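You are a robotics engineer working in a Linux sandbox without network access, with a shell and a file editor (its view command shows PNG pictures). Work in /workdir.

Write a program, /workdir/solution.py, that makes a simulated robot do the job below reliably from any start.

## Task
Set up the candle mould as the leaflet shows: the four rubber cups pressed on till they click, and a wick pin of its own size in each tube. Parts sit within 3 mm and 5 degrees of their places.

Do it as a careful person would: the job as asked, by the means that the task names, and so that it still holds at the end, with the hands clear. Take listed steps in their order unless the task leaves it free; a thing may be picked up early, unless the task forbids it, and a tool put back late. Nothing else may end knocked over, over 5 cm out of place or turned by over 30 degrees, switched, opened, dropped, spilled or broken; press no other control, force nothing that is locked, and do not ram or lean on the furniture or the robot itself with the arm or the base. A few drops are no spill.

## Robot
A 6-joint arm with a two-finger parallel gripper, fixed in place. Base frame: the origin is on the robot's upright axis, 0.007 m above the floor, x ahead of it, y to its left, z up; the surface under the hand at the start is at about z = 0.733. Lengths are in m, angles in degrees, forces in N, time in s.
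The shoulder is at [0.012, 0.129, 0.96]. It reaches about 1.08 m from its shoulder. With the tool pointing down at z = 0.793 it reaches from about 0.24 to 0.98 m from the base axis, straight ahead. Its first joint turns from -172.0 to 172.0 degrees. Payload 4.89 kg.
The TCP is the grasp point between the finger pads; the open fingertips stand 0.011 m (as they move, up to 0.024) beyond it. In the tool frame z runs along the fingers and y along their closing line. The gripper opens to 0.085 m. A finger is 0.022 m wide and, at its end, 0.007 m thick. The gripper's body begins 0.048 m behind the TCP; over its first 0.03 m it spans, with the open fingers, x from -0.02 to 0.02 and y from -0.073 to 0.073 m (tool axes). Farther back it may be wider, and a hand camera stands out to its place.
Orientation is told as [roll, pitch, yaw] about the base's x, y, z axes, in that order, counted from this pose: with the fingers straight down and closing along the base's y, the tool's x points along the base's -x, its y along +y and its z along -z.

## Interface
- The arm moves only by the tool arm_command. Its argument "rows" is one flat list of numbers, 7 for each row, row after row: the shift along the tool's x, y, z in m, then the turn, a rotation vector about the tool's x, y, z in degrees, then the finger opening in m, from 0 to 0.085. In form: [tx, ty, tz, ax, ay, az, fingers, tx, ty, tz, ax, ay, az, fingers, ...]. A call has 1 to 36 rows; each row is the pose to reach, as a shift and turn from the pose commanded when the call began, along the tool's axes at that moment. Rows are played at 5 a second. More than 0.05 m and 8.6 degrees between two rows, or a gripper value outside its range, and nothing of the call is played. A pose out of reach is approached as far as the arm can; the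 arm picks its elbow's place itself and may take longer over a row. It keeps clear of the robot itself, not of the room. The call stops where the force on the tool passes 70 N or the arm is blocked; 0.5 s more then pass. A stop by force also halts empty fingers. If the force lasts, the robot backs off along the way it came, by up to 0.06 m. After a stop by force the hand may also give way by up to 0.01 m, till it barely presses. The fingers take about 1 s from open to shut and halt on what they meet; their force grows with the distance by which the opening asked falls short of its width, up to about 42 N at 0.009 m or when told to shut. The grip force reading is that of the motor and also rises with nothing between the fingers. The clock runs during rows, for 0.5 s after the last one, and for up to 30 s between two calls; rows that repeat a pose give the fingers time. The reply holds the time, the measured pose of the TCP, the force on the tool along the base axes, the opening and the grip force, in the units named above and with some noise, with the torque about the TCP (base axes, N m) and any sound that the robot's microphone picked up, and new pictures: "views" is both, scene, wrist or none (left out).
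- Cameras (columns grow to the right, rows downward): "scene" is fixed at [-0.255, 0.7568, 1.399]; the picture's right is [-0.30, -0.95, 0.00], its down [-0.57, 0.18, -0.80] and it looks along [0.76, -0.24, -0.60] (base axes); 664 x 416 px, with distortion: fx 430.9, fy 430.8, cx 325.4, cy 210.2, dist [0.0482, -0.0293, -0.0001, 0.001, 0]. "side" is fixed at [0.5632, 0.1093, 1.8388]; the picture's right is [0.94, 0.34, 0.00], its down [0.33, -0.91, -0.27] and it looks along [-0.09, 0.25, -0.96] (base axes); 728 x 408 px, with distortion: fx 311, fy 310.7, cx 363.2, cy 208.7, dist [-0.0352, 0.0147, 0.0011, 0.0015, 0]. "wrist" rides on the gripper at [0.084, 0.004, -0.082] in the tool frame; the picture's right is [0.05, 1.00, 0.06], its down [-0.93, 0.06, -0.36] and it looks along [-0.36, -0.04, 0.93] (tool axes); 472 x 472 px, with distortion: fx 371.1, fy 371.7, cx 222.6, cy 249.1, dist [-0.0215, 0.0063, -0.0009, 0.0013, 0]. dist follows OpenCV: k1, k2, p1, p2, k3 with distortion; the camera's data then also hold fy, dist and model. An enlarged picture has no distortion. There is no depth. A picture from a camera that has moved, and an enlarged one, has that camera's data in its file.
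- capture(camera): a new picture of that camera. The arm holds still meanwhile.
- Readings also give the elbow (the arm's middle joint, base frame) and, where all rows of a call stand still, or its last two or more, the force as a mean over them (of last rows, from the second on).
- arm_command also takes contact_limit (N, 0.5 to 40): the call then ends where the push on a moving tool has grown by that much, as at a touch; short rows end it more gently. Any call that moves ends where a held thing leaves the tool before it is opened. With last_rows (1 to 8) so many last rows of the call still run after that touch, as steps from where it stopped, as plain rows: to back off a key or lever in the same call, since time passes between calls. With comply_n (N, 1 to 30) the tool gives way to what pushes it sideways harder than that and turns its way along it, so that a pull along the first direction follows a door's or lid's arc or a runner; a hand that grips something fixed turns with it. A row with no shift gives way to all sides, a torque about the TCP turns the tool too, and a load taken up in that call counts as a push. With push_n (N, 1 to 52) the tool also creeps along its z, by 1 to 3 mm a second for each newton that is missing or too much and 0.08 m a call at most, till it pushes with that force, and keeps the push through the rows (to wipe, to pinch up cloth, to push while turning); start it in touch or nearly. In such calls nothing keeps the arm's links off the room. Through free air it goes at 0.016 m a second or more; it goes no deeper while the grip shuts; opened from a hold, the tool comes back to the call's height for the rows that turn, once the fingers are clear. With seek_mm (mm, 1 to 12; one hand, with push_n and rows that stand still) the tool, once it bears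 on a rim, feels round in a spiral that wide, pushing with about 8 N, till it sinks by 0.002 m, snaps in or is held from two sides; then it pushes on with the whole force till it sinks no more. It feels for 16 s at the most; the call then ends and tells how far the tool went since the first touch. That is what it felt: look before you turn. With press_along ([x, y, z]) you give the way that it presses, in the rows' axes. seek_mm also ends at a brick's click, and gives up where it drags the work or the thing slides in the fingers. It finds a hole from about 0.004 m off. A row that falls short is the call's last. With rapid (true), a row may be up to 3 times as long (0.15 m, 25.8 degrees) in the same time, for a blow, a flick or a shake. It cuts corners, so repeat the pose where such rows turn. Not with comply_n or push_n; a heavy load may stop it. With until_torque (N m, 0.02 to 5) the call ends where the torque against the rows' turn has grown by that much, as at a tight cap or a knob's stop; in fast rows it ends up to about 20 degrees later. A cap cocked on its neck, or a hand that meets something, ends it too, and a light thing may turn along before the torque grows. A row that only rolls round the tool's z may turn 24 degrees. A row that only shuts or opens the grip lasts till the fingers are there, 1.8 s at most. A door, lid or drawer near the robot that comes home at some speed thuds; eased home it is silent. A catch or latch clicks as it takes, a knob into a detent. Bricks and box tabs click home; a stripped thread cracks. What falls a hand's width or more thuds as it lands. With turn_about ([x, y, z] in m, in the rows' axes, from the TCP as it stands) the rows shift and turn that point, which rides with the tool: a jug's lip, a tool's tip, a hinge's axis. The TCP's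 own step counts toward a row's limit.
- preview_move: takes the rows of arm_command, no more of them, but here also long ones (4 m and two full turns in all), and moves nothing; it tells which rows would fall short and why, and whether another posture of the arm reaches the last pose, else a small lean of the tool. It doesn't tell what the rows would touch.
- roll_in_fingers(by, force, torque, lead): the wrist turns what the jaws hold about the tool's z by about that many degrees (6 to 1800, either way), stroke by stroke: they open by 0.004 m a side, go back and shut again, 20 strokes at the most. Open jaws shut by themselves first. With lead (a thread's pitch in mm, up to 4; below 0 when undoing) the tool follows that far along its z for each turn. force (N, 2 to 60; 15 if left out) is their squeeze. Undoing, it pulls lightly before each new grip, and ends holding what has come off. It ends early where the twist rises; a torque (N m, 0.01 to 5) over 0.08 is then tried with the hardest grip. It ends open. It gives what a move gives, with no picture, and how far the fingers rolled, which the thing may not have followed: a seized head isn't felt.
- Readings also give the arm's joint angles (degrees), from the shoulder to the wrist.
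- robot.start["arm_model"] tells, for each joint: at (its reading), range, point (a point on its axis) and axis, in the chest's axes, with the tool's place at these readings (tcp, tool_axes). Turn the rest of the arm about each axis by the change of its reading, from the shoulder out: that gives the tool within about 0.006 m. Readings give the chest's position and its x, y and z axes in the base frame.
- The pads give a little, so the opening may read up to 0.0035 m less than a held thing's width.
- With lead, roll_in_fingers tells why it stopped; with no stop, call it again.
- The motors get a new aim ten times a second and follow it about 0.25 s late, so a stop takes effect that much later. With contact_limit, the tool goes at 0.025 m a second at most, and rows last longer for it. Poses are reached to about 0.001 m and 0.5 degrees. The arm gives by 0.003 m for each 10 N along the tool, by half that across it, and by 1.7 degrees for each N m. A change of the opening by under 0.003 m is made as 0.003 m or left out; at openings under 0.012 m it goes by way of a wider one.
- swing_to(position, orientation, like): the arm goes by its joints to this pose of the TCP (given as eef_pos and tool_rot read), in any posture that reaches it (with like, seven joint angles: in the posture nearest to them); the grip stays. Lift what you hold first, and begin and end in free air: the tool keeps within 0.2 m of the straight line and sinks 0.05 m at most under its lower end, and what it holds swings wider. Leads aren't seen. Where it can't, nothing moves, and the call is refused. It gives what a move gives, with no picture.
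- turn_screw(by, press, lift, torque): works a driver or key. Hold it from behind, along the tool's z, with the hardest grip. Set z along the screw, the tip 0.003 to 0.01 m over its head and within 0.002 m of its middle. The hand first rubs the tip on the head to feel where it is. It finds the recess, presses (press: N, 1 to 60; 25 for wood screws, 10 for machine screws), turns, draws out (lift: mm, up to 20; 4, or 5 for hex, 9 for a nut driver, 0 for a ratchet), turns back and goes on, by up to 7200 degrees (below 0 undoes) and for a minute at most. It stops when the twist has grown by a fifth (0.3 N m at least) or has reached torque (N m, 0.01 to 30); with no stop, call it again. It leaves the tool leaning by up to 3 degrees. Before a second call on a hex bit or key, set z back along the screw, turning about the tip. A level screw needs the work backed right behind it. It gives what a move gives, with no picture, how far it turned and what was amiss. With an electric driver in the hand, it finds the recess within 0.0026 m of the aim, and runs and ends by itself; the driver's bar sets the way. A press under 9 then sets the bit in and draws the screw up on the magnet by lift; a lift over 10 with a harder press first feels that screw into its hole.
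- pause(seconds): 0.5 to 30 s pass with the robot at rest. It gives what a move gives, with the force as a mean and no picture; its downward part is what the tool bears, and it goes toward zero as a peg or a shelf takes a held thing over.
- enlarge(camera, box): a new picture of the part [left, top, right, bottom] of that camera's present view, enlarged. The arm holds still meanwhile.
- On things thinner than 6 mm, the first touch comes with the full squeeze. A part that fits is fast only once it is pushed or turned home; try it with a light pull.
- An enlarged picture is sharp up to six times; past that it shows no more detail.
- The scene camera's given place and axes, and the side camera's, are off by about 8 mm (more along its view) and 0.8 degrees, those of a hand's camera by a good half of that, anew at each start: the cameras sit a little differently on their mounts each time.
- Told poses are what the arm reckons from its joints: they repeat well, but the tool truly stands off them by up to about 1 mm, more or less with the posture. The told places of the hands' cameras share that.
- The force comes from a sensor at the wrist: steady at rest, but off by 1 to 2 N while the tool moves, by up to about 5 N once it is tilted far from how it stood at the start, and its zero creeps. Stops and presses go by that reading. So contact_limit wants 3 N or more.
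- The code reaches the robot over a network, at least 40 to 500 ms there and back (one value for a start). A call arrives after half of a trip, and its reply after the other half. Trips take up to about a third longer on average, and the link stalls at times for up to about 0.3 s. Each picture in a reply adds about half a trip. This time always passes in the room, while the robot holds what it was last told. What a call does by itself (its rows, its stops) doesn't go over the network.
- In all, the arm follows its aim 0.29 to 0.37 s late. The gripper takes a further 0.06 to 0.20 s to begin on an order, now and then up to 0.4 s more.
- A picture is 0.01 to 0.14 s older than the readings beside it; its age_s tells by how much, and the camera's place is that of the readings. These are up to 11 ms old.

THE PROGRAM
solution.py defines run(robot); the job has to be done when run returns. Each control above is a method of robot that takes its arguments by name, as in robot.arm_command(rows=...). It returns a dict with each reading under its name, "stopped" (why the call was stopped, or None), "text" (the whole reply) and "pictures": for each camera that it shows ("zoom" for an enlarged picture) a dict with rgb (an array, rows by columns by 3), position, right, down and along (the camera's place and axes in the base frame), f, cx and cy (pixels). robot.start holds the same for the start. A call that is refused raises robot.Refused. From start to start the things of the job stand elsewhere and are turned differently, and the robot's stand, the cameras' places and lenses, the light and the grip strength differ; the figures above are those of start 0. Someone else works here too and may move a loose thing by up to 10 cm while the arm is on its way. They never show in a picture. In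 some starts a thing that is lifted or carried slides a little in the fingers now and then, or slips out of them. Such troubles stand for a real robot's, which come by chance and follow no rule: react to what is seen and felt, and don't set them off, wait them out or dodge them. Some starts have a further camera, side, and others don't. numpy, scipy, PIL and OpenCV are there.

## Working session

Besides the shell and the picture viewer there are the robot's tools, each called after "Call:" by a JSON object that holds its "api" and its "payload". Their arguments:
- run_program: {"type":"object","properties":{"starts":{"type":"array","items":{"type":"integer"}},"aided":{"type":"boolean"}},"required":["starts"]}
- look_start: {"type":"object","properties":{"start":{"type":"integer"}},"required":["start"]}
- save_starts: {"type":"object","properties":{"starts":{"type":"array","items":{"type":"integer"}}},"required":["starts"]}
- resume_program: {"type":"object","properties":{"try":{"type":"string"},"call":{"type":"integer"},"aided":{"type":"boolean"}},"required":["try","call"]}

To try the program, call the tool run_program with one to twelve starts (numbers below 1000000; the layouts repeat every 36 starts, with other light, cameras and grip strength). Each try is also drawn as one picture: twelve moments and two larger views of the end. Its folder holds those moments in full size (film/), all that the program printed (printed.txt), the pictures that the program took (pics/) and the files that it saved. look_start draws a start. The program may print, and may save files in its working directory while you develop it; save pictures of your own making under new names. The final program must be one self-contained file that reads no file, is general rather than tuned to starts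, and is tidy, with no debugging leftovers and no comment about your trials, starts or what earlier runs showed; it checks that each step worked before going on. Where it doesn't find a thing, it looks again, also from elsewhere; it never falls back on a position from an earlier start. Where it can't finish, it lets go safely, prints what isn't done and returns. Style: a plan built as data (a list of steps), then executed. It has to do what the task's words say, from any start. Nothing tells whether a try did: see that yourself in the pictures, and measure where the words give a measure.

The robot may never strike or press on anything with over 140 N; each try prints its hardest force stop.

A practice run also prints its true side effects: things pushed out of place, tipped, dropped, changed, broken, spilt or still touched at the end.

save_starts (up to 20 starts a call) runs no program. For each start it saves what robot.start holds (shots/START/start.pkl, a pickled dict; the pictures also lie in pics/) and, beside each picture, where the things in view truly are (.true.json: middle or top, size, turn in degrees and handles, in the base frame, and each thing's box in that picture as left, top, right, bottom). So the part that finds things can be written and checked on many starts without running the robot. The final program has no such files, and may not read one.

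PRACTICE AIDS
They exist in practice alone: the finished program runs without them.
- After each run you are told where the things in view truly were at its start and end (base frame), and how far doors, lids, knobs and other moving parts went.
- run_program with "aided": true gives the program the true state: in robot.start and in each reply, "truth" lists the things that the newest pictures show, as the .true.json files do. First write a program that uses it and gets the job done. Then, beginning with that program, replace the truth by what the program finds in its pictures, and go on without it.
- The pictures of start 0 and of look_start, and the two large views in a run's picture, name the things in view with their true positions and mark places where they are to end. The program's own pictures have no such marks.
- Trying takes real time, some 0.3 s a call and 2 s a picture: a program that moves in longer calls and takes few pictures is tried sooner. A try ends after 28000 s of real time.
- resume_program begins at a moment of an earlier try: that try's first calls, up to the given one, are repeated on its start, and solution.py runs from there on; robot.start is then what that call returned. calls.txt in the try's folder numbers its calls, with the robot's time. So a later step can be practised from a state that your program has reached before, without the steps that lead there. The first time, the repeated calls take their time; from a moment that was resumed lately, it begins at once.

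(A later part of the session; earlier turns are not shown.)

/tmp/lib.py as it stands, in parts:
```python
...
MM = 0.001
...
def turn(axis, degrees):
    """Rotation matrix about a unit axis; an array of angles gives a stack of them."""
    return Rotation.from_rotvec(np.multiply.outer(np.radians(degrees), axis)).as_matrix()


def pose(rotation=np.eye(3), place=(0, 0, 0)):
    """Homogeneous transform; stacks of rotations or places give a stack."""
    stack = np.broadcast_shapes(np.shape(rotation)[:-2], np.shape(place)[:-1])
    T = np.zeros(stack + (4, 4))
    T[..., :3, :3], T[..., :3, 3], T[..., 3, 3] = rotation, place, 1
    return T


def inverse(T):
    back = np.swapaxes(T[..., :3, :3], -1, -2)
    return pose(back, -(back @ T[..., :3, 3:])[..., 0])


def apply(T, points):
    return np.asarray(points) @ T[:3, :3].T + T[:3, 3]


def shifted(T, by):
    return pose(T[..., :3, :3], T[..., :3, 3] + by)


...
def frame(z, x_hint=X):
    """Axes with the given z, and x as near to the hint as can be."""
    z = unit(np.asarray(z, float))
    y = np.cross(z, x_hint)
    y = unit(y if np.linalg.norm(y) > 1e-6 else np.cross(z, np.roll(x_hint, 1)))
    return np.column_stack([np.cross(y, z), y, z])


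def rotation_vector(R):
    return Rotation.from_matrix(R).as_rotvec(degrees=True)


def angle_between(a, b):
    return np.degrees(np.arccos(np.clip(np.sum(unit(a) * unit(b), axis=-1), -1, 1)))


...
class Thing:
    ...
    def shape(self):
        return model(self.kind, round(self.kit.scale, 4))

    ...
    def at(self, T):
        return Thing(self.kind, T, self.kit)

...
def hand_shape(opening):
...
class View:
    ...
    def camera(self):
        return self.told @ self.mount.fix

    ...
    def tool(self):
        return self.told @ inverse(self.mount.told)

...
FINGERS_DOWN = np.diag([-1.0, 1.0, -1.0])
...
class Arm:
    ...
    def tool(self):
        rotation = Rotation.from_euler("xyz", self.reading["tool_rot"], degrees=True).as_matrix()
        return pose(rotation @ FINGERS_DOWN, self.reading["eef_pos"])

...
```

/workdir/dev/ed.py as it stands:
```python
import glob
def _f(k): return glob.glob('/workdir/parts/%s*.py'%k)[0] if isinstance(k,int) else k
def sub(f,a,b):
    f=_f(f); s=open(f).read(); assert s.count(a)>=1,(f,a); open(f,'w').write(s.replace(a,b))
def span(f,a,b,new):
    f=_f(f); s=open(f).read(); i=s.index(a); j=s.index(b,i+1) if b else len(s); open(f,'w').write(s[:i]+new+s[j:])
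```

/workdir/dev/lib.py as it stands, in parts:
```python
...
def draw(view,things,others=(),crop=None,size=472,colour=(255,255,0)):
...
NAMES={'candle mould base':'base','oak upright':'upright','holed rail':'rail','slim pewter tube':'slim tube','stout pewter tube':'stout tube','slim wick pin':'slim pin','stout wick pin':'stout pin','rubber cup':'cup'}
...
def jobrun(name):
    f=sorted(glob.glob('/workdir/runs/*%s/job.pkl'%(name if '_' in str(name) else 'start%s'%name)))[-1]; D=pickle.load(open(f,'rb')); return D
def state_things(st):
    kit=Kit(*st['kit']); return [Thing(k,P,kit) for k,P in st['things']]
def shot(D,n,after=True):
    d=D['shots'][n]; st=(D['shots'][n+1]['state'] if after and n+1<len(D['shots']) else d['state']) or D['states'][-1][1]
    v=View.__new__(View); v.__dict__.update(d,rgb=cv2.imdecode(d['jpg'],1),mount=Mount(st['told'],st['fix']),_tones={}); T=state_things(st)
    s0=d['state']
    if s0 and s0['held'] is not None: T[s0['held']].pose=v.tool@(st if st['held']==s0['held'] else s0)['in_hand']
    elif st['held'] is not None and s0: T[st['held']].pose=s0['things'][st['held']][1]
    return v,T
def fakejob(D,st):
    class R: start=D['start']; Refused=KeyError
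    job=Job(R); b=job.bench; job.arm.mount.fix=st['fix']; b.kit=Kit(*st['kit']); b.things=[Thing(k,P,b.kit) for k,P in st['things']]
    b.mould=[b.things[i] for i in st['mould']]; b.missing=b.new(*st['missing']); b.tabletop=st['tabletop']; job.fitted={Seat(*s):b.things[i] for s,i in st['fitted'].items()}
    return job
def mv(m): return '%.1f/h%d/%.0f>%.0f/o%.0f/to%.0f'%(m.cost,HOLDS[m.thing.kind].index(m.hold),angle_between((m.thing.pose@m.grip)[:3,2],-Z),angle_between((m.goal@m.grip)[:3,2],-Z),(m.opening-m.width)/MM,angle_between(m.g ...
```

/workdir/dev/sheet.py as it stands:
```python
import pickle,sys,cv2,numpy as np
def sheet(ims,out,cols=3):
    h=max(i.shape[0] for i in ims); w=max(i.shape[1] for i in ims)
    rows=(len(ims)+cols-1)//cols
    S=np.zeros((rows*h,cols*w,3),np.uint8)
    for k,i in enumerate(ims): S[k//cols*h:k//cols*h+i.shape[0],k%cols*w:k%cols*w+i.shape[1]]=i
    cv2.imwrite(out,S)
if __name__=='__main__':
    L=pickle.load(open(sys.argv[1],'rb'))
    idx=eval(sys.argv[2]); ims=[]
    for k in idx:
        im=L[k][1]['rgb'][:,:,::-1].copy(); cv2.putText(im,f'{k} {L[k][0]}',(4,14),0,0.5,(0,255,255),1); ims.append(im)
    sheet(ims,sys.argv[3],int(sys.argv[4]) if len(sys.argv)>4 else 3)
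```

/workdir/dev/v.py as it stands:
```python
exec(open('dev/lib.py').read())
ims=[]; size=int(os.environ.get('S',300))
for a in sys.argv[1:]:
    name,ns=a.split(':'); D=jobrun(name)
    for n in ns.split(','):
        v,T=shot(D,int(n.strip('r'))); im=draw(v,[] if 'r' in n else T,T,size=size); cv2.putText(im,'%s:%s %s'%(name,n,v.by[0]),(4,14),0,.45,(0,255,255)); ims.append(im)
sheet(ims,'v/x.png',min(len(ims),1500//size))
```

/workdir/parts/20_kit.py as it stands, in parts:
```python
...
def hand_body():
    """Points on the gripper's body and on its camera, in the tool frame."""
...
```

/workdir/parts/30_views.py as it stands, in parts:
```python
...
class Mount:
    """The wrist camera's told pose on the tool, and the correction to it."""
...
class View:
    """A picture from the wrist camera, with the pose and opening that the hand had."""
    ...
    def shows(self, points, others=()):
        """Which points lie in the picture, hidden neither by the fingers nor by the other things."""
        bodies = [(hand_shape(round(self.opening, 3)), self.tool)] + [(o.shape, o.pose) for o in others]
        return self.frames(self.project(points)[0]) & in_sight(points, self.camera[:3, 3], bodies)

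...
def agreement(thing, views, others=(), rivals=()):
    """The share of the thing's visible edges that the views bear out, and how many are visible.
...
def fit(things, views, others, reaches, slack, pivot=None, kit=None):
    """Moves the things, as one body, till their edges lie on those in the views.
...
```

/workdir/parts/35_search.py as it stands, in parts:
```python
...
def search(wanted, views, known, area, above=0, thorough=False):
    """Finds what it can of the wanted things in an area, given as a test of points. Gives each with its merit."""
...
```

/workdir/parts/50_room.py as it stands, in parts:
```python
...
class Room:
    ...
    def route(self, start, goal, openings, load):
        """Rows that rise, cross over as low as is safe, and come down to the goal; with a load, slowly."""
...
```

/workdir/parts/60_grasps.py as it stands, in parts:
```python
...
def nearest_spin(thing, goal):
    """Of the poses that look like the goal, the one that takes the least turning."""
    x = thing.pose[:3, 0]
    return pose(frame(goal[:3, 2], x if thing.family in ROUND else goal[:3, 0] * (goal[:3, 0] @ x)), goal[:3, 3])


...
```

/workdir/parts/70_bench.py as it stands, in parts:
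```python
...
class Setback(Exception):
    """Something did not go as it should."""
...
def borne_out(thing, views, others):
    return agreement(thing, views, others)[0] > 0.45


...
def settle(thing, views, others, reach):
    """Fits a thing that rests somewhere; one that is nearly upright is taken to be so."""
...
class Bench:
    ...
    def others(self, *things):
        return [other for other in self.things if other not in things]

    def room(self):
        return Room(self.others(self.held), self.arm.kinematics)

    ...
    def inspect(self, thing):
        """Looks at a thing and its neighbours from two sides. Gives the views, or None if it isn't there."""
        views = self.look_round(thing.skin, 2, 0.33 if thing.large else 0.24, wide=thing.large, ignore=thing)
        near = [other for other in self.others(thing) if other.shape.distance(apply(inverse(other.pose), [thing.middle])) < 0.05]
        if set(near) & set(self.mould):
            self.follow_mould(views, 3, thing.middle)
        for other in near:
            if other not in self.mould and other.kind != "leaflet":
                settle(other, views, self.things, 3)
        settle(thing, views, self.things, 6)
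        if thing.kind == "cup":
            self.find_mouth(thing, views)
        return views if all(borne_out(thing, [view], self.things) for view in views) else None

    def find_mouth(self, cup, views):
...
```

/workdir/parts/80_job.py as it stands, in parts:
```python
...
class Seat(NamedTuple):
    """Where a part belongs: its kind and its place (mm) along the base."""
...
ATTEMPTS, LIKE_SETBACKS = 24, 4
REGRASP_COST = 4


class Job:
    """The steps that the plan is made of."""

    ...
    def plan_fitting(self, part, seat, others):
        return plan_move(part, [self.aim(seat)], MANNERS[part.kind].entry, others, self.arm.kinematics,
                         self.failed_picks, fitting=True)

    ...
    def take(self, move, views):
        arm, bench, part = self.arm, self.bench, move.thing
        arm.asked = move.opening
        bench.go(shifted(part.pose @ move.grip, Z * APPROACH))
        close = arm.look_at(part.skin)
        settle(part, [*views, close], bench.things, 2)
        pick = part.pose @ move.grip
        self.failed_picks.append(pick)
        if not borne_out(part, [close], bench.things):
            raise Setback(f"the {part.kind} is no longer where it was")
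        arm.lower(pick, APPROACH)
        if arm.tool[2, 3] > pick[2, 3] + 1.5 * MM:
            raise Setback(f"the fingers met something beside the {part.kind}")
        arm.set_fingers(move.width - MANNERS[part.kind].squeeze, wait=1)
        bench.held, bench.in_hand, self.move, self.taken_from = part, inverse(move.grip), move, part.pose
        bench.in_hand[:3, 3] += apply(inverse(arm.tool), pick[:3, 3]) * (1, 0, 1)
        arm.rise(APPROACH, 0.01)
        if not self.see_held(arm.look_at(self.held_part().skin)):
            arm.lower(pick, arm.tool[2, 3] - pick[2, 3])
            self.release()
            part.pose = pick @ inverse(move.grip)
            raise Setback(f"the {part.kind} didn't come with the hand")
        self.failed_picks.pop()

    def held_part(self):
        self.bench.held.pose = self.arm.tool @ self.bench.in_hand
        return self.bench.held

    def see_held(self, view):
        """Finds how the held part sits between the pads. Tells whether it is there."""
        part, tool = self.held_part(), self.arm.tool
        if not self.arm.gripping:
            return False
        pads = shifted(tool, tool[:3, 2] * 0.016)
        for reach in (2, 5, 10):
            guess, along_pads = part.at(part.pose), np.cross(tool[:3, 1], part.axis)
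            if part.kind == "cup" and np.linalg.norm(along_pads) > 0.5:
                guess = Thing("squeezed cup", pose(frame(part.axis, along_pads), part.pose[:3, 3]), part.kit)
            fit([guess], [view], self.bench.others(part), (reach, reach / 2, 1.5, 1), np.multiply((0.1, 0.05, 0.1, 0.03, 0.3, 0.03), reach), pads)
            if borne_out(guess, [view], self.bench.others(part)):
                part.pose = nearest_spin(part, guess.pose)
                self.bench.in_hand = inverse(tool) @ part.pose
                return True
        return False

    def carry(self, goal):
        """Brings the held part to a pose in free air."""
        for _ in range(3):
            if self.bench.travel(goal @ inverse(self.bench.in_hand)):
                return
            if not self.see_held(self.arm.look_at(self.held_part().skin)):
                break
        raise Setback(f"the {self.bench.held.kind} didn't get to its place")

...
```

```bash
cd /workdir && cat > /tmp/a.py <<'EOF'
exec(open('dev/lib.py').read())
D=jobrun('021_start62'); ims=[]
for n in (165,172,178,184,185):
    v,T=shot(D,n); st=D['shots'][n]['state']; t=T[st['fitted'][('stout tube',-29)]]
    ims.append(draw(v,[t],T,crop=Thing('stout pin',shifted(t.pose,Z*.07),t.kit),size=300))
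for n in range(114,200):
    d=D['shots'][n]; o=[o for o in d['truth'] if 'stout pewter' in o['name'] and abs(o['centre'][0]-.558)<.01]
    if o: print(n,o[0]['centre'],o[0]['tilt'],end=' | ')
sheet(ims,'v/x.png',5)
EOF
python /tmp/a.py
```

```text
114 [0.56, 0.425, 0.92] 1 | 115 [0.558, 0.427, 0.819] 0 | 116 [0.558, 0.427, 0.819] 0 | 117 [0.558, 0.427, 0.819] 0 | 118 [0.558, 0.427, 0.819] 0 | 119 [0.558, 0.427, 0.819] 0 | 120 [0.558, 0.427, 0.819] 0 | 121 [0.558, 0.427, 0.819] 0 | 122 [0.559, 0.427, 0.819] 0 | 123 [0.559, 0.427, 0.819] 0 | 124 [0.559, 0.427, 0.819] 0 | 125 [0.559, 0.427, 0.819] 0 | 126 [0.559, 0.427, 0.819] 0 | 127 [0.559, 0.427, 0.819] 0 | 128 [0.559, 0.427, 0.819] 0 | 129 [0.559, 0.427, 0.819] 0 | 130 [0.559, 0.427, 0.819] 0 | 131 [0.559, 0.427, 0.819] 0 | 132 [0.559, 0.427, 0.819] 0 | 133 [0.559, 0.427, 0.819] 0 | 134 [0.559, 0.427, 0.819] 0 | 135 [0.559, 0.427, 0.819] 0 | 136 [0.559, 0.427, 0.819] 0 | 137 [0.558, 0.424, 0.825] 5 | 138 [0.558, 0.424, 0.825] 5 | 139 [0.558, 0.424, 0.825] 5 | 140 [0.558, 0.424, 0.825] 5 | 141 [0.558, 0.424, 0.825] 5 | 142 [0.558, 0.424, 0.825] 5 | 143 [0.558, 0.424, 0.825] 5 | 144 [0.558, 0.424, 0.825] 5 | 145 [0.558, 0.425, 0.825] 5 | 146 [0.558, 0.425, 0.825] 5 | 147 [0.558, 0.425, 0.825] 5 | 148 [0.558, 0.425, 0.825] 5 | 149 [0.558, 0.425, 0.825] 5 | 150 [0.558, 0.425, 0.825] 5 | 151 [0.558, 0.425, 0.825] 5 | 152 [0.558, 0.425, 0.825] 5 | 153 [0.558, 0.425, 0.825] 5 | 154 [0.558, 0.425, 0.825] 5 | 155 [0.558, 0.425, 0.825] 5 | 156 [0.558, 0.425, 0.825] 5 | 157 [0.558, 0.425, 0.825] 5 | 158 [0.558, 0.425, 0.825] 5 | 159 [0.558, 0.425, 0.825] 5 | 160 [0.558, 0.425, 0.825] 5 | 161 [0.558, 0.425, 0.825] 5 | 162 [0.558, 0.425, 0.825] 5 | 163 [0.558, 0.425, 0.825] 5 | 164 [0.558, 0.425, 0.825] 5 | 165 [0.558, 0.425, 0.825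] 5 | 166 [0.559, 0.425, 0.825] 5 | 167 [0.559, 0.426, 0.825] 4 | 168 [0.559, 0.426, 0.825] 4 | 169 [0.559, 0.426, 0.825] 4 | 170 [0.559, 0.426, 0.825] 4 | 171 [0.559, 0.426, 0.825] 4 | 172 [0.559, 0.426, 0.825] 4 | 173 [0.559, 0.426, 0.825] 4 | 174 [0.559, 0.426, 0.825] 4 | 175 [0.559, 0.426, 0.825] 4 | 176 [0.559, 0.426, 0.825] 4 | 177 [0.559, 0.426, 0.825] 4 | 178 [0.559, 0.426, 0.825] 4 | 179 [0.559, 0.427, 0.819] 0 | 180 [0.559, 0.427, 0.819] 0 | 181 [0.559, 0.427, 0.819] 0 | 182 [0.559, 0.427, 0.819] 0 | 183 [0.559, 0.427, 0.819] 0 | 184 [0.559, 0.427, 0.819] 0 | 185 [0.559, 0.427, 0.819] 0 | 186 [0.559, 0.427, 0.819] 0 | 187 [0.559, 0.427, 0.819] 0 | 188 [0.559, 0.427, 0.819] 0 | 189 [0.559, 0.427, 0.819] 0 | 190 [0.559, 0.427, 0.819] 0 | 191 [0.559, 0.427, 0.819] 0 | 192 [0.559, 0.427, 0.819] 0 | 193 [0.559, 0.427, 0.819] 0 | 194 [0.559, 0.427, 0.819] 0 | 195 [0.559, 0.427, 0.819] 0 | 196 [0.559, 0.427, 0.819] 0 | 197 [0.559, 0.426, 0.819] 0 | 198 [0.559, 0.426, 0.819] 0 | 199 [0.559, 0.426, 0.819] 0 | 
```

View /workdir/v/x.png

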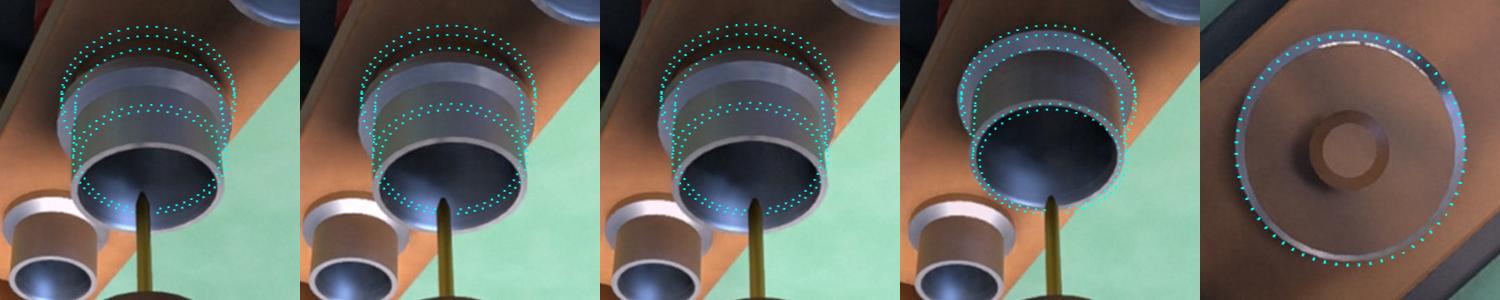

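```bash
cd /workdir && awk '$1>=886 && $1<=1010' runs/021_start62/out.txt | cut -c1-150; sed -n '540,553p' runs/021_start62/calls.txt | cut -c1-220; cat > /tmp/a.py <<'EOF'
exec(open('dev/lib.py').read())
D=jobrun('021_start62'); ims=[]
for n in (135,136,137,138):
    v,T=shot(D,n); print(n,v.tool[:3,3].round(3),v.tool[:3,2].round(2),v.camera[:3,3].round(3),[(o['name'][:8],o['centre'],o['tilt']) for o in v.truth if 'pewter' in o['name'] or 'rail' in o['name']])
EOF
python /tmp/a.py
```

```text
 886   mould [-0.4 0.2 -0.1] v123:0.78/1202 
 886 inspect stout tube[0.518 0.39 0.819]/0 [0.4 0.2 1.9] v122:0.86/191 v123:0.79/191 true[0 0 0]/-0
 886   in_place stout tube 29 [-0.1 -0.4 2][0 0 0]  true[0 0 0]/-0
 886 == fit the slim tube at -81 mm call 499
 894 inspect slim tube[0.597 0.281 0.757]/86 [0.2 0 -0.1] v124:0.79/172 v125:0.79/193 true[0 0 0]/-0
 894 take cost 5.4 hold 0 tilt 16>70 open +14 call 503
 903   lower short -0.0 
 906   STOP row 5: the held thing left the tool
 908   held [0 0] 0.0 w-5.2/0N v126:0.78/172 true[1 2 -45]/-0
 912   lower short 2.1 touch
 915 SETBACK the slim tube didn't come with the hand  call 513
 921 inspect slim tube[0.595 0.285 0.755]/83 [-1.5 3.9 -1.8] v128:0.27/182! true[-4 2 2]/3
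 937 search 1/1 7s v130-132 slim tube[0.59 0.286 0.757]/87:1.06
 952 inspect slim tube[0.591 0.287 0.757]/87 [0.4 0.3 -0.6] v133:0.81/172 v134:0.76/189 true[0 0 0]/-1
 952 take cost 4.8 hold 0 tilt 28>60 open +14 call 538
 958   lower short -0.7 
 963   held [0 0.1] 0.1 w-1.8/17N v135:0.84/167 v136:0.82/95 true[0 0 0]/-0
 970   heard thud
 973 TESTDROP slim tube
 973 SETBACK dropped for the test  call 548
 992 search 1/1 8s v137-139 slim tube[0.621 0.259 0.757]/87:1.17
1008 inspect slim tube[0.62 0.259 0.757]/87 [-0.4 0.2 -0.4] v140:0.81/173 v141:0.80/172 true[0 0 0]/0
1008 take cost 3.0 hold 0 tilt 27>60 open +22 call 570
540 954.8 s enlarge
541 958.1 s arm_command
542 960.8 s arm_command
543 962.8 s arm_command
544 963.0 s enlarge
545 968.4 s arm_command
546 970.1 s arm_command
547 971.5 s arm_command
548 973.1 s arm_command
549 975.0 s arm_command
550 977.3 s arm_command
551 979.6 s arm_command
552 979.7 s enlarge
553 980.0 s enlarge
135 [0.629 0.335 0.821] [-0.38 -0.28 -0.88] [0.699 0.418 0.858] [('holed ra', [0.539, 0.408, 0.848], 0), ('slim pew', [0.591, 0.287, 0.757], 86), ('stout pe', [0.559, 0.427, 0.819], 0), ('stout pe', [0.518, 0.39, 0.819], 0), ('slim pew', [0.704, 0.135, 0.757], 86)]Traceback (most recent call last):
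  File "/tmp/a.py", line 4, in <module>
    v,T=shot(D,n); print(n,v.tool[:3,3].round(3),v.tool[:3,2].round(2),v.camera[:3,3].round(3),[(o['name'][:8],o['centre'],o['tilt']) for o in v.truth if 'pewter' in o['name'] or 'rail' in o['name']])
        ~~~~^^^^^
  File "<string>", line 47, in shot
IndexError: list index out of range
```

```bash
cd /workdir && cat > /tmp/a.py <<'EOF'
exec(open('dev/lib.py').read())
D=jobrun('021_start62'); ims=[]
v,T=shot(D,136,False); st=D['shots'][136]['state']; job=fakejob(D,st); b=job.bench
st0=D['shots'][135]['state']; j0=fakejob(D,st0); part=j0.bench.things[st['held']]; seat=Seat('slim tube',-81)
m=j0.plan_fitting(part,seat,j0.bench.others(part)); print(mv(m))
b.held=b.things[st['held']]; b.in_hand=st['in_hand']
goal=shifted(m.goal@m.grip,Z*.102); load=apply(b.in_hand,b.held.shape.skin)
rows=b.room().route(v.tool,goal,(.022,),load); print(len(rows))
tree=cKDTree(np.vstack([t.skin for t in b.mould]))
for i,R in enumerate(rows[::2]): print(2*i,R[:3,3].round(3),'load',apply(R,load).mean(0).round(3),'%.0f %.0f %.0f'%tuple(tree.query(apply(R,p))[0].min()/MM for p in (load,hand_body(),hand_shape(.022).skin)))
EOF
python /tmp/a.py; ls runs/021_start62/film
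```

```text
4.8/h0/28>60/o14/to0
33
0 [0.629 0.334 0.833] load [0.595 0.293 0.815] 81 38 46
2 [0.629 0.334 0.859] load [0.595 0.293 0.841] 78 54 55
4 [0.629 0.334 0.885] load [0.595 0.293 0.867] 80 75 66
6 [0.629 0.334 0.91 ] load [0.595 0.293 0.893] 88 98 77
8 [0.629 0.334 0.936] load [0.595 0.293 0.918] 100 122 90
10 [0.629 0.334 0.962] load [0.595 0.293 0.944] 113 146 104
12 [0.629 0.334 0.988] load [0.595 0.293 0.97 ] 129 169 122
14 [0.628 0.341 1.   ] load [0.597 0.298 0.981] 135 183 130
16 [0.627 0.355 1.   ] load [0.6   0.311 0.977] 128 185 127
18 [0.626 0.368 1.   ] load [0.602 0.326 0.972] 118 186 119
20 [0.624 0.382 1.   ] load [0.603 0.343 0.965] 109 173 113
22 [0.622 0.396 1.   ] load [0.603 0.363 0.959] 93 165 110
24 [0.619 0.41  1.   ] load [0.602 0.385 0.953] 70 158 106
26 [0.616 0.424 1.   ] load [0.601 0.409 0.949] 45 153 106
28 [0.613 0.438 1.   ] load [0.599 0.434 0.946] 25 156 110
30 [0.61  0.452 1.   ] load [0.597 0.459 0.946] 33 158 108
32 [0.61  0.452 0.981] load [0.597 0.459 0.927] 14 141 89
00_0s.png
01_52s.png
02_119s.png
03_199s.png
04_282s.png
05_440s.png
06_615s.png
07_903s.png
08_1062s.png
09_1319s.png
10_1541s.png
11_1839s.png
```

```bash
cd /workdir && awk '$1>=215 && $1<=275' runs/021_start63/out.txt | cut -c1-150; S=370 python dev/v.py "021_start63:32,34,78,88"; cat > /tmp/a.py <<'EOF'
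import glob,re,collections,numpy as np
R=collections.defaultdict(list)
for f in sorted(glob.glob('runs/01[789]*/out.txt')+glob.glob('runs/02*/out.txt')):
    for l in open(f):
        m=re.search('== fit the (.*) at',l)
        if m: kind=m[1]
        if ' held ' in l and '/0N' not in l and 'STOP' not in l: R[kind].append(float(re.findall(r'v\d+:([\d.]+)',l)[-1]))
for k,v in R.items(): print(k,len(v),np.percentile(v,[0,5,10,25,50,75,100]).round(2))
EOF
python /tmp/a.py
```

```text
 224   mould [0.1 0.3 0] v31:0.83/256 
 224 inspect cup[0.439 0.54 0.758]/0 [-0.2 0 1.4] v30:0.92/81 v31:0.90/107 true[0 0 -2]/0
 224   in_place cup -29 [0 -0.5 1.4][0 0 0]  true[0 0 -2]/0
 224 == fit the cup at +29 mm call 133
 232 inspect cup[0.101 0.759 0.754]/0 [0 -0.5 -0.4] v32:0.90/81 v33:0.91/107 true[-1 -2 -1]/-0
 232 take cost 0.1 hold 0 tilt 0>0 open +14 call 137
 238 SETBACK the cup is no longer where it was v34:0.00/0! call 140
 244 inspect cup[0.101 0.759 0.754]/0 [-0.2 0 0.1] v35:0.90/81 v36:0.91/108 true[-1 -2 -1]/-0
 244 take cost 0.2 hold 0 tilt 10>10 open +22 call 144
 252   lower short -0.3 
 257   held [0.1 0.1] -0.2 w-5.3/10N v37:0.85/108 v38:0.85/68 true[-1 0 -2]/-0
 271   held [0.3 0.3] 0.2 w-5.7/10N v39:0.59/62 true[-1 -1 -2]/3
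 271   mould [-0.2 -0.3 0] v39:0.81/233 
 275   lower short 10.4 touchTraceback (most recent call last):
  File "/tmp/a.py", line 7, in <module>
    if ' held ' in l and '/0N' not in l and 'STOP' not in l: R[kind].append(float(re.findall(r'v\d+:([\d.]+)',l)[-1]))
                                                               ^^^^
NameError: name 'kind' is not defined
```

View /workdir/v/x.png

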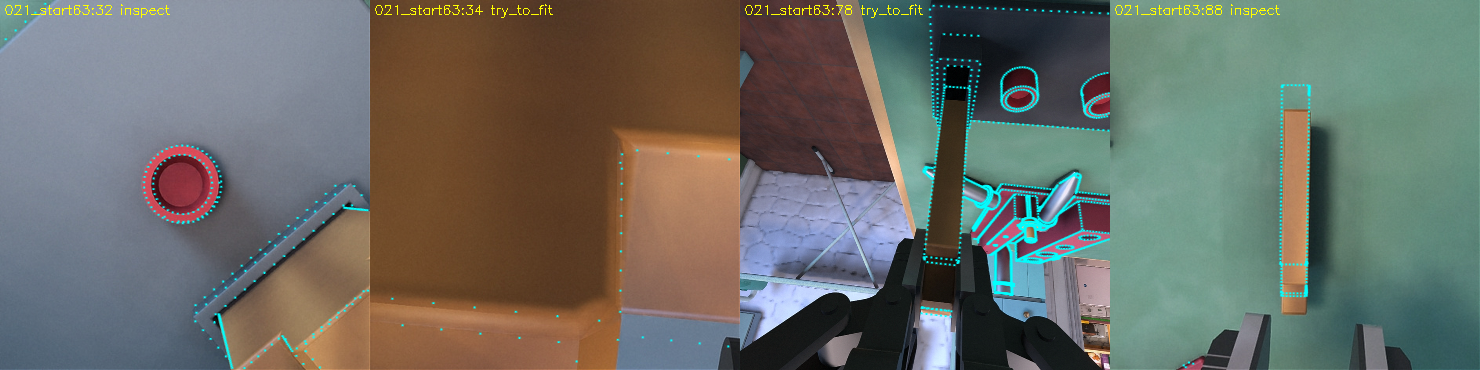

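```bash
cd /workdir && cat > /tmp/e.py <<'EOF'
exec(open('dev/ed.py').read())
s=open('parts/30_views.py').read().rstrip('\n')+'''


def best_fit(thing, starts, views, others, reaches, slack, pivot=None):
    """Fits a thing from further starting poses as long as the views bear out none of them very well."""
    others = [other for other in others if other is not thing]
    best = agreement(thing, views, others)[0]
    for start in starts:
        if best > 0.7:
            break
        guess = thing.at(start)
        fit([guess], views, others, reaches, slack, pivot)
        share = agreement(guess, views, others)[0]
        if share > best + 0.04:
            best, thing.pose = share, guess.pose


'''
open('parts/30_views.py','w').write(s)
span(80,'''        pads = shifted(tool''','''    def carry(''','''        others, pads = self.bench.others(part), shifted(tool, tool[:3, 2] * 0.016)
        guess, along_pads = part.at(part.pose), np.cross(tool[:3, 1], part.axis)
        if part.kind == "cup" and np.linalg.norm(along_pads) > 0.5:
            guess = Thing("squeezed cup", pose(frame(part.axis, along_pads), part.pose[:3, 3]), part.kit)
        slid, slack = pads @ SLIDES @ inverse(pads) @ guess.pose, np.array([0.2, 0.1, 0.2, 0.06, 0.6, 0.06])
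        fit([guess], [view], others, (2, 1.5, 1), slack, pads)
        best_fit(guess, slid, [view], others, (5, 2.5, 1.5, 1), 3 * slack, pads)
        if not borne_out(guess, [view], others):
            return False
        part.pose = nearest_spin(part, guess.pose)
        self.bench.in_hand = inverse(tool) @ part.pose
        return True

''')
sub(80,'''REGRASP_COST = 4
''','''REGRASP_COST = 4
# How a part may have slid and turned between the pads, the least first.
SLIDES = np.array([pose(turn(Y, angle), np.multiply((x, 0, z), MM)) for angle in (0, -7, 7, -14, 14, -22, 22)
                   for x, z in ((0, 0), (0, 6), (-6, 0), (6, 0), (0, -6))])
''')
sub(70,'''        settle(thing, views, self.things, 6)
        if thing.kind == "cup":''','''        settle(thing, views, self.things, 6)
        if thing.family in ("upright", "tube"):
            along = shifted(thing.pose, np.outer([-7, 7, -14, 14, -21, 21], thing.axis) * MM)
            best_fit(thing, along, views, self.things, (5, 3, 1.5, 1), (3, 3, 3, 4, 4, 4))
        if thing.kind == "cup":''')
sub(80,'''        if not borne_out(part, [close], bench.things):
            raise Setback(f"the {part.kind} is no longer where it was")''','''        if close.shows(part.skin, bench.others(part)).mean() > 0.3 and not borne_out(part, [close], bench.things):
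            raise Setback(f"the {part.kind} is no longer where it was")''')
EOF
python /tmp/e.py; cat > dev/t19.py <<'EOF'
exec(open('dev/lib.py').read())
N={v:k for k,v in NAMES.items()}
for name in sys.argv[1:]:
    D=jobrun(name); quiet=0; tt=0
    for n,d in enumerate(D['shots']):
        st=d['state']
        if not st or st['held'] is None or d['by'][0] in('look_round',) or d['by'][1]=='look_round': continue
        job=fakejob(D,st); b=job.bench; b.held=b.things[st['held']]; b.in_hand=P=st['in_hand'].copy()
        v=View.__new__(View); v.__dict__.update(d,rgb=cv2.imdecode(d['jpg'],1),mount=Mount(st['told'],st['fix']),_tones={})
        job.arm.reading=dict(tool_rot=Rotation.from_matrix(v.tool[:3,:3]@FINGERS_DOWN).as_euler('xyz',degrees=True),eef_pos=v.tool[:3,3],gripper_force=20)
        t=job.held_part(); t0=t.at(t.pose); c=time.time(); r=job.see_held(v); tt=max(tt,time.time()-c)
        mvd=(apply(b.in_hand@inverse(P),Z*.016)-Z*.016)[::2]/MM; rot=rotation_vector(b.in_hand[:3,:3]@P[:3,:3].T)[1]
        tr=''; bad=False
        c=[o for o in d['truth'] or () if o['name']==N[t.kind]]
        if c:
            o=min(c,key=lambda o:np.linalg.norm(t.middle-o['centre'])); e=[(np.linalg.norm(o['centre']-u.middle)/MM,o['tilt']-angle_between(u.axis,Z)) for u in (t0,t)]
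            tr='true %.0f/%.0f -> %.0f/%.0f'%(*e[0],*e[1]); bad=e[1][0]>3 or abs(e[1][1])>3
        if bad or not r or abs(rot)>1.5 or np.abs(mvd).max()>1.2: print(name,n,t.kind,r,mvd.round(1),'%.1f'%rot,'%.2f>%.2f'%tuple(agreement(u,[v],b.others(t))[0] for u in (t0,t)),tr)
        else: quiet+=1
    print(name,'quiet',quiet,'max %.1fs'%tt)
EOF
python dev/t19.py 021_start62 021_start63 021_start65 019_start74
```

```text
021_start62 75 upright True [-2.2  6.1] -0.5 0.19>0.76 true 6/1 -> 1/0
021_start62 109 stout tube False [-0.  0.] 0.0 0.20>0.20 true 45/-0 -> 45/-0
021_start62 127 slim tube False [ 0. -0.] 0.0 0.12>0.12 true 45/-0 -> 45/-0
021_start62 144 slim tube True [-0.5 -0.4] 2.6 0.49>0.73 true 2/3 -> 0/0
021_start62 166 stout pin True [-1.2  0.3] 9.2 0.48>0.81 true 3/10 -> 1/1
021_start62 167 stout pin True [-1.4  0.3] 13.8 0.43>0.80 true 4/13 -> 1/-1
021_start62 173 stout pin True [-1.7 -0.3] 18.1 0.44>0.80 true 7/17 -> 1/-1
021_start62 179 stout pin True [-1.3 -0.2] 17.8 0.41>0.73 true 6/17 -> 2/-1
021_start62 227 slim pin True [0.4 0.7] -3.3 0.61>0.80 true 3/4 -> 1/1
021_start62 quiet 46 max 0.6s
021_start63 39 cup True [1.1 1.2] -3.2 0.37>0.46 true 3/3 -> 2/1
021_start63 78 upright True [-0.   0.7] -9.0 0.52>0.76 true 5/9 -> 1/-0
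021_start63 79 upright True [-0.5 -0.1] -8.2 0.56>0.79 true 4/8 -> 1/-0
021_start63 80 upright True [0.1 0.4] -8.2 0.62>0.72 true 3/6 -> 2/-2
021_start63 86 upright True [-6.3  0.8] 7.3 0.62>0.73 true 7/10 -> 6/2
021_start63 87 upright True [-5.3 -1.4] 13.6 0.47>0.73 true 9/13 -> 2/-0
021_start63 91 upright True [ 0. -0.] 0.2 0.59>0.59 true 13/-0 -> 13/-0
021_start63 92 upright True [ 0. -0.] -0.1 0.62>0.63 true 12/-0 -> 12/-0
021_start63 148 slim tube True [0.  0.2] 1.6 0.52>0.70 true 1/3 -> 1/2
021_start63 quiet 31 max 0.5s
021_start65 93 rail True [-0.3 -0.2] -0.1 0.76>0.77 true 2/166 -> 2/166
021_start65 94 rail True [-0.3 -0.2] 0.4 0.78>0.82 true 1/179 -> 1/178
021_start65 quiet 43 max 0.6s
019_start74 73 rail True [0.3 4.1] -0.1 0.20>0.74 
019_start74 79 stout tube True [-0.1  5.9] -0.4 0.25>0.82 
019_start74 80 stout tube True [-1.3  6.9] 1.8 0.38>0.75 
019_start74 81 stout tube True [-1.5  1.6] -0.8 0.45>0.71 
019_start74 82 stout tube True [-2.  -1.5] 0.0 0.26>0.74 
019_start74 116 slim tube False [-0. -0.] 0.0 0.07>0.07 
019_start74 quiet 36 max 0.7s
```

```bash
cd /workdir && awk '$1>=586 && $1<=800' runs/021_start65/out.txt | cut -c1-150; S=500 python dev/v.py "021_start65:91r,95r" "021_start62:95r"
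```

```text
 586 TESTDROP upright
 586 SETBACK dropped for the test  call 290
 604   GONE rail[0.192 0.872 0.766]/0 0.16/1066
 604 search 1/1 8s v73-75 rail[0.188 0.866 0.765]/0:1.56
 604 search 1/1 8s v73-75 upright[0.264 0.663 0.768]/90:0.72
 629   mould [0.1 0.3 -0.4] v77:0.80/703 
 629 inspect upright[0.264 0.663 0.768]/90 [0.5 0.2 0] v76:0.79/139 v77:0.77/223 true[0 0 2]/0
 629 take cost 3.0 hold 0 tilt 40>50 open +14 call 311
 641   lower short 0.6 
 646   held [-0.1 0] 0.3 w0.2/32N v78:0.73/225 v79:0.82/179 true[0 0 1]/-0
 653   held [0.2 0.1] -0.5 w0.2/30N v80:0.77/167 true[0 0 0]/0
 653   mould [-1.3 0.1 0] v80:0.81/220 
 658   lower short 22.3 touch
 661   press (8,) [0.1 -0.7 -18.9] [0.2, 1.5, 2.1] it sank and bears again, or is held from two sides
 672   mould [0.8 -1.8 0.5] v82:0.81/315 
 672 inspect upright[0.479 0.542 0.81]/0 [-0.2 -1.6 0.3] v81:0.83/90 v82:0.74/159 true[1 0 1]/-0
 672   in_place upright 122 [0.1 0.5 -0.2][0 0 -0.3]  true[1 0 1]/-0
 672 == fit the rail at +0 mm call 332
 684 inspect rail[0.188 0.866 0.765]/0 [0.1 -0.2 0.1] v83:0.84/387 v84:0.78/422 true[0 0 2]/-0
 684 take cost 0.1 hold 0 tilt 0>0 open +22 call 343
 694   lower short 0.5 
 699   held [-0.2 0.1] -0.6 w-0.0/29N v85:0.85/268 v86:0.74/164 true[-1 0 1]/-0
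 708 TESTDROP rail
 708 SETBACK dropped for the test  call 352
 727   GONE cup[0.412 0.603 0.764]/0 0.17/262
 727 search 1/1 8s v87-89 rail[0.315 0.599 0.766]/7:1.57
 746   mould [-0.5 0.9 0.4] v91:0.72/1198 
 746 inspect rail[0.316 0.598 0.767]/7 [0.5 -0.4 0.3] v90:0.80/385 v91:0.86/431 true[0 1 1]/166
 746 take cost 0.1 hold 0 tilt 7>0 open +22 call 379
 754   lower short 0.1 
 759   held [0 0] -0.3 w-0.0/30N v92:0.87/263 v93:0.77/162 true[0 1 2]/165
 763   held [0 -0.1] 0.3 w-0.0/29N v94:0.82/162 true[0 0 1]/178
 763   mould [-0.4 0.6 0] v94:0.87/400 
 772   lower short 1.7 touch
 785 inspect rail[0.39 0.624 0.85]/0 [-0.7 0 -0.8] v95:0.80/397 v96:0.82/393 true[1 0 1]/180
 785   in_place rail 0 [-0.5 0.2 -0.8][0 0 -0.1]  true[1 0 1]/180
 785 == fit the stout tube at -29 mm call 405
 796 inspect stout tube[0.788 0.393 0.799]/0 [0.1 0.4 -0.2] v97:0.80/191 v98:0.83/201 true[0 0 1]/-0
 796 take cost 0.7 hold 0 tilt 0>0 open +14 call 409
```

View /workdir/v/x.png

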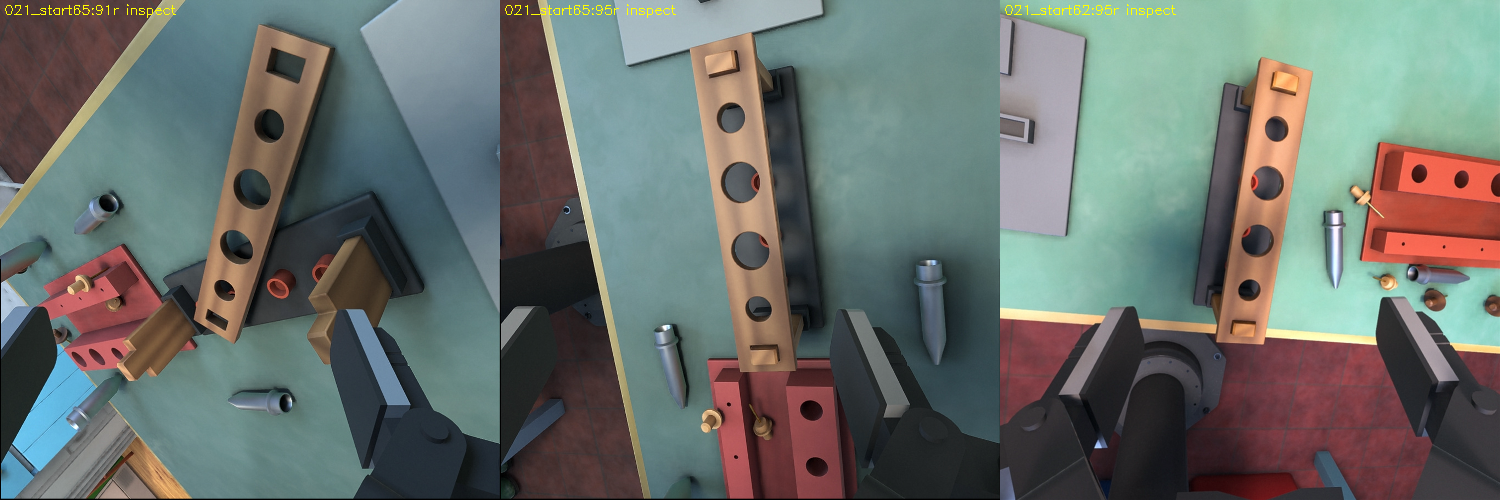

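```bash
cd /workdir && cat > /tmp/a.py <<'EOF'
exec(open('dev/lib.py').read())
for name in '021_start62 021_start65 019_start54 019_start55 019_start56 019_start74 017_start43'.split():
    D=jobrun(name); out=[]
    for n,d in enumerate(D['shots'][:-1]):
        st=d['state']
        if st and d['by'][1]=='insert' and 'pin' in st['things'][st['held']][0]:
            v,T=shot(D,n); p=T[st['held']]; t=min((t for t in T if t.family=='tube'),key=lambda t:np.linalg.norm((t.middle-p.middle)[:2]))
            out.append('%d:%.2f/%.0f'%(n,*agreement(t,[v],T)))
    print(name,*out)
    n=len(D['shots']); V=[shot(D,k)[0] for k in (n-2,n-1)]; st=D['states'][-1][1]; T=state_things(st)
    print('   end',*['%s:%.2f/%.0f'%(T[i].kind[-3:],*agreement(T[i],V,T)) for i in st['mould']])
EOF
python /tmp/a.py
```

```text
021_start62 165:0.17/169 166:0.19/171 167:0.19/171 172:0.22/171 173:0.21/170 178:0.22/171 179:0.75/171 184:0.51/170 196:0.73/144 201:0.69/168 215:0.75/94 227:0.62/126
   end ase:0.43/177 cup:0.69/91 cup:0.71/79 cup:0.70/79 cup:0.74/88 ght:0.69/174 ght:0.66/162 ail:0.76/459 ube:0.74/211 ube:0.74/208 ube:0.75/176 ube:0.77/173 pin:0.77/263 pin:0.77/259 pin:0.79/190 pin:0.79/203
021_start65 155:0.80/43 162:0.84/181 181:0.77/126 193:0.77/125
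   end ase:0.57/185 cup:0.80/157 cup:0.80/123 cup:0.57/57 cup:0.79/110 ght:0.74/173 ght:0.68/107 ail:0.72/433 ube:0.73/133 ube:0.74/124 ube:0.78/129 ube:0.79/107 pin:0.81/252 pin:0.81/258 pin:0.83/191 pin:0.84/189
019_start54 113:0.84/139 125:0.82/137 137:0.77/127 149:0.75/29
   end ase:0.44/191 cup:0.67/96 cup:0.69/82 cup:0.66/82 cup:0.70/94 ght:0.65/158 ght:0.58/171 ail:0.77/481 ube:0.74/208 ube:0.71/207 ube:0.75/117 ube:0.74/169 pin:0.79/255 pin:0.79/265 pin:0.70/201 pin:0.70/207
019_start55 108:0.75/83 120:0.77/54 127:0.78/131 139:0.51/17
   end ase:0.41/177 cup:0.79/101 cup:0.70/44 cup:0.65/30 cup:0.75/63 ght:0.71/157 ght:0.70/149 ail:0.82/469 ube:0.78/200 ube:0.76/182 ube:0.77/153 ube:0.77/146 pin:0.81/250 pin:0.78/273 pin:0.67/199 pin:0.75/214
019_start56 118:0.83/61 130:0.82/56 137:0.75/40 149:0.82/125
   end ase:0.56/192 cup:0.83/93 cup:0.82/84 cup:0.81/83 cup:0.80/93 ght:0.70/167 ght:0.63/166 ail:0.72/478 ube:0.78/211 ube:0.76/209 ube:0.80/120 ube:0.77/175 pin:0.82/259 pin:0.82/259 pin:0.75/208 pin:0.76/187
019_start74 133:0.70/23 140:0.69/18 147:0.60/12 152:0.76/135 164:0.77/142
   end ase:0.48/164 cup:0.66/93 cup:0.73/83 cup:0.78/79 cup:0.75/90 ght:0.52/169 ght:0.60/145 ail:0.48/441 ube:0.70/225 ube:0.48/167 ube:0.72/185 ube:0.73/174 pin:0.65/251 pin:0.72/287 pin:0.76/189 pin:0.78/188
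017_start43 127:0.78/141 144:0.79/55 154:0.83/184 166:0.82/143 178:0.86/143
   end ase:0.55/178 cup:0.83/164 cup:0.80/122 cup:0.79/123 cup:0.79/159 ght:0.69/168 ght:0.60/160 ail:0.74/473 ube:0.68/185 ube:0.78/197 ube:0.84/163 ube:0.82/161 pin:0.81/263 pin:0.78/249 pin:0.77/206 pin:0.78/190
```

```bash
cd /workdir && cat > /tmp/a.py <<'EOF'
exec(open('dev/lib.py').read())
D=jobrun('019_start74'); n=len(D['shots']); V=[shot(D,k)[0] for k in (n-2,n-1)]; st=D['states'][-1][1]; T=state_things(st)
sheet([draw(v,[T[i] for i in st['mould']],T,crop=T[st['mould'][7]],size=750) for v in V],'v/x.png',2)
print(st['fix'][:3,3]/MM,rotation_vector(st['fix'][:3,:3]),st['kit'])
EOF
python /tmp/a.py; grep " mould \[" runs/019_start74/out.txt | cut -c8-45 | tr '\n' ' '
```

```text
[  3.85938972   7.64509964 -11.87569091] [-0.1577563  -0.09979264  0.03085896] (0.9347277666790407, 0.7409545158739375, array([4.3820267, 4.454347 , 4.465908 ], dtype=float32))
mould [0 -1.3 0.2] v15:0.69/246  mould [-0.3 1 0] v23:0.58/135  mould [-0.2 0.5 0.2] v25:0.79/238  mould [-0.1 -0.8 -0.1] v27:0.75/203  mould [0.8 -0.1 0] v32:0.73/169  mould [0.4 -0.1 0] v34:0.84/295  mould [0 0.3 -0.2] v36:0.83/282  mould [-0.7 0 0] v41:0.64/196  mould [1.1 -0.3 -0.1] v43:0.83/270  mould [-0.1 0.1 0.1] v45:0.83/287  mould [-0.5 0.3 0] v50:0.83/196  mould [-0.3 -1.1 -0.6] v52:0.82/329  mould [-0.1 0 0.2] v54:0.79/259  mould [-0.2 0.6 0] v59:0.82/416  mould [0.3 -0.1 0.5] v61:0.78/434  mould [0.6 0.3 0] v66:0.78/177  mould [-0.7 -0.8 -0.3] v68:0.78/464  mould [0 0.6 0] v73:0.81/449  mould [0.1 1.5 0] v80:0.61/439  mould [-0.4 0 0] v81:0.58/455  mould [0.1 0 0] v82:0.61/450  mould [0.1 -2.3 0.7] v84:0.76/898  mould [0.9 1 0] v89:0.71/547  mould [-0.4 -0.4 0] v91:0.71/1057  mould [0 2.1 0] v104:0.69/467  mould [-0.8 -2.6 0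] v106:0.53/1095  mould [1.5 1.6 0] v126:0.66/242  mould [-0.6 -0.8 -0.6] v128:0.67/999  mould [0 0.6 0] v133:0.72/778  mould [0.3 -0.1 -0.1] v135:0.75/1018  mould [0 -0.8 0] v140:0.69/719  mould [-0.3 -0.1 0.2] v142:0.73/1029  mould [-1 0.5 0] v147:0.66/559  mould [0.2 -1.7 0.2] v149:0.63/833  mould [-0.1 0.5 0] v152:0.62/990  mould [0 0.9 -0.2] v154:0.79/885  mould [1.5 -0.5 0] v164:0.65/591  mould [-1.1 -1 0.4] v166:0.70/911  mould [-0.1 -0.9 -0.5] v168:0.63/3028  
```

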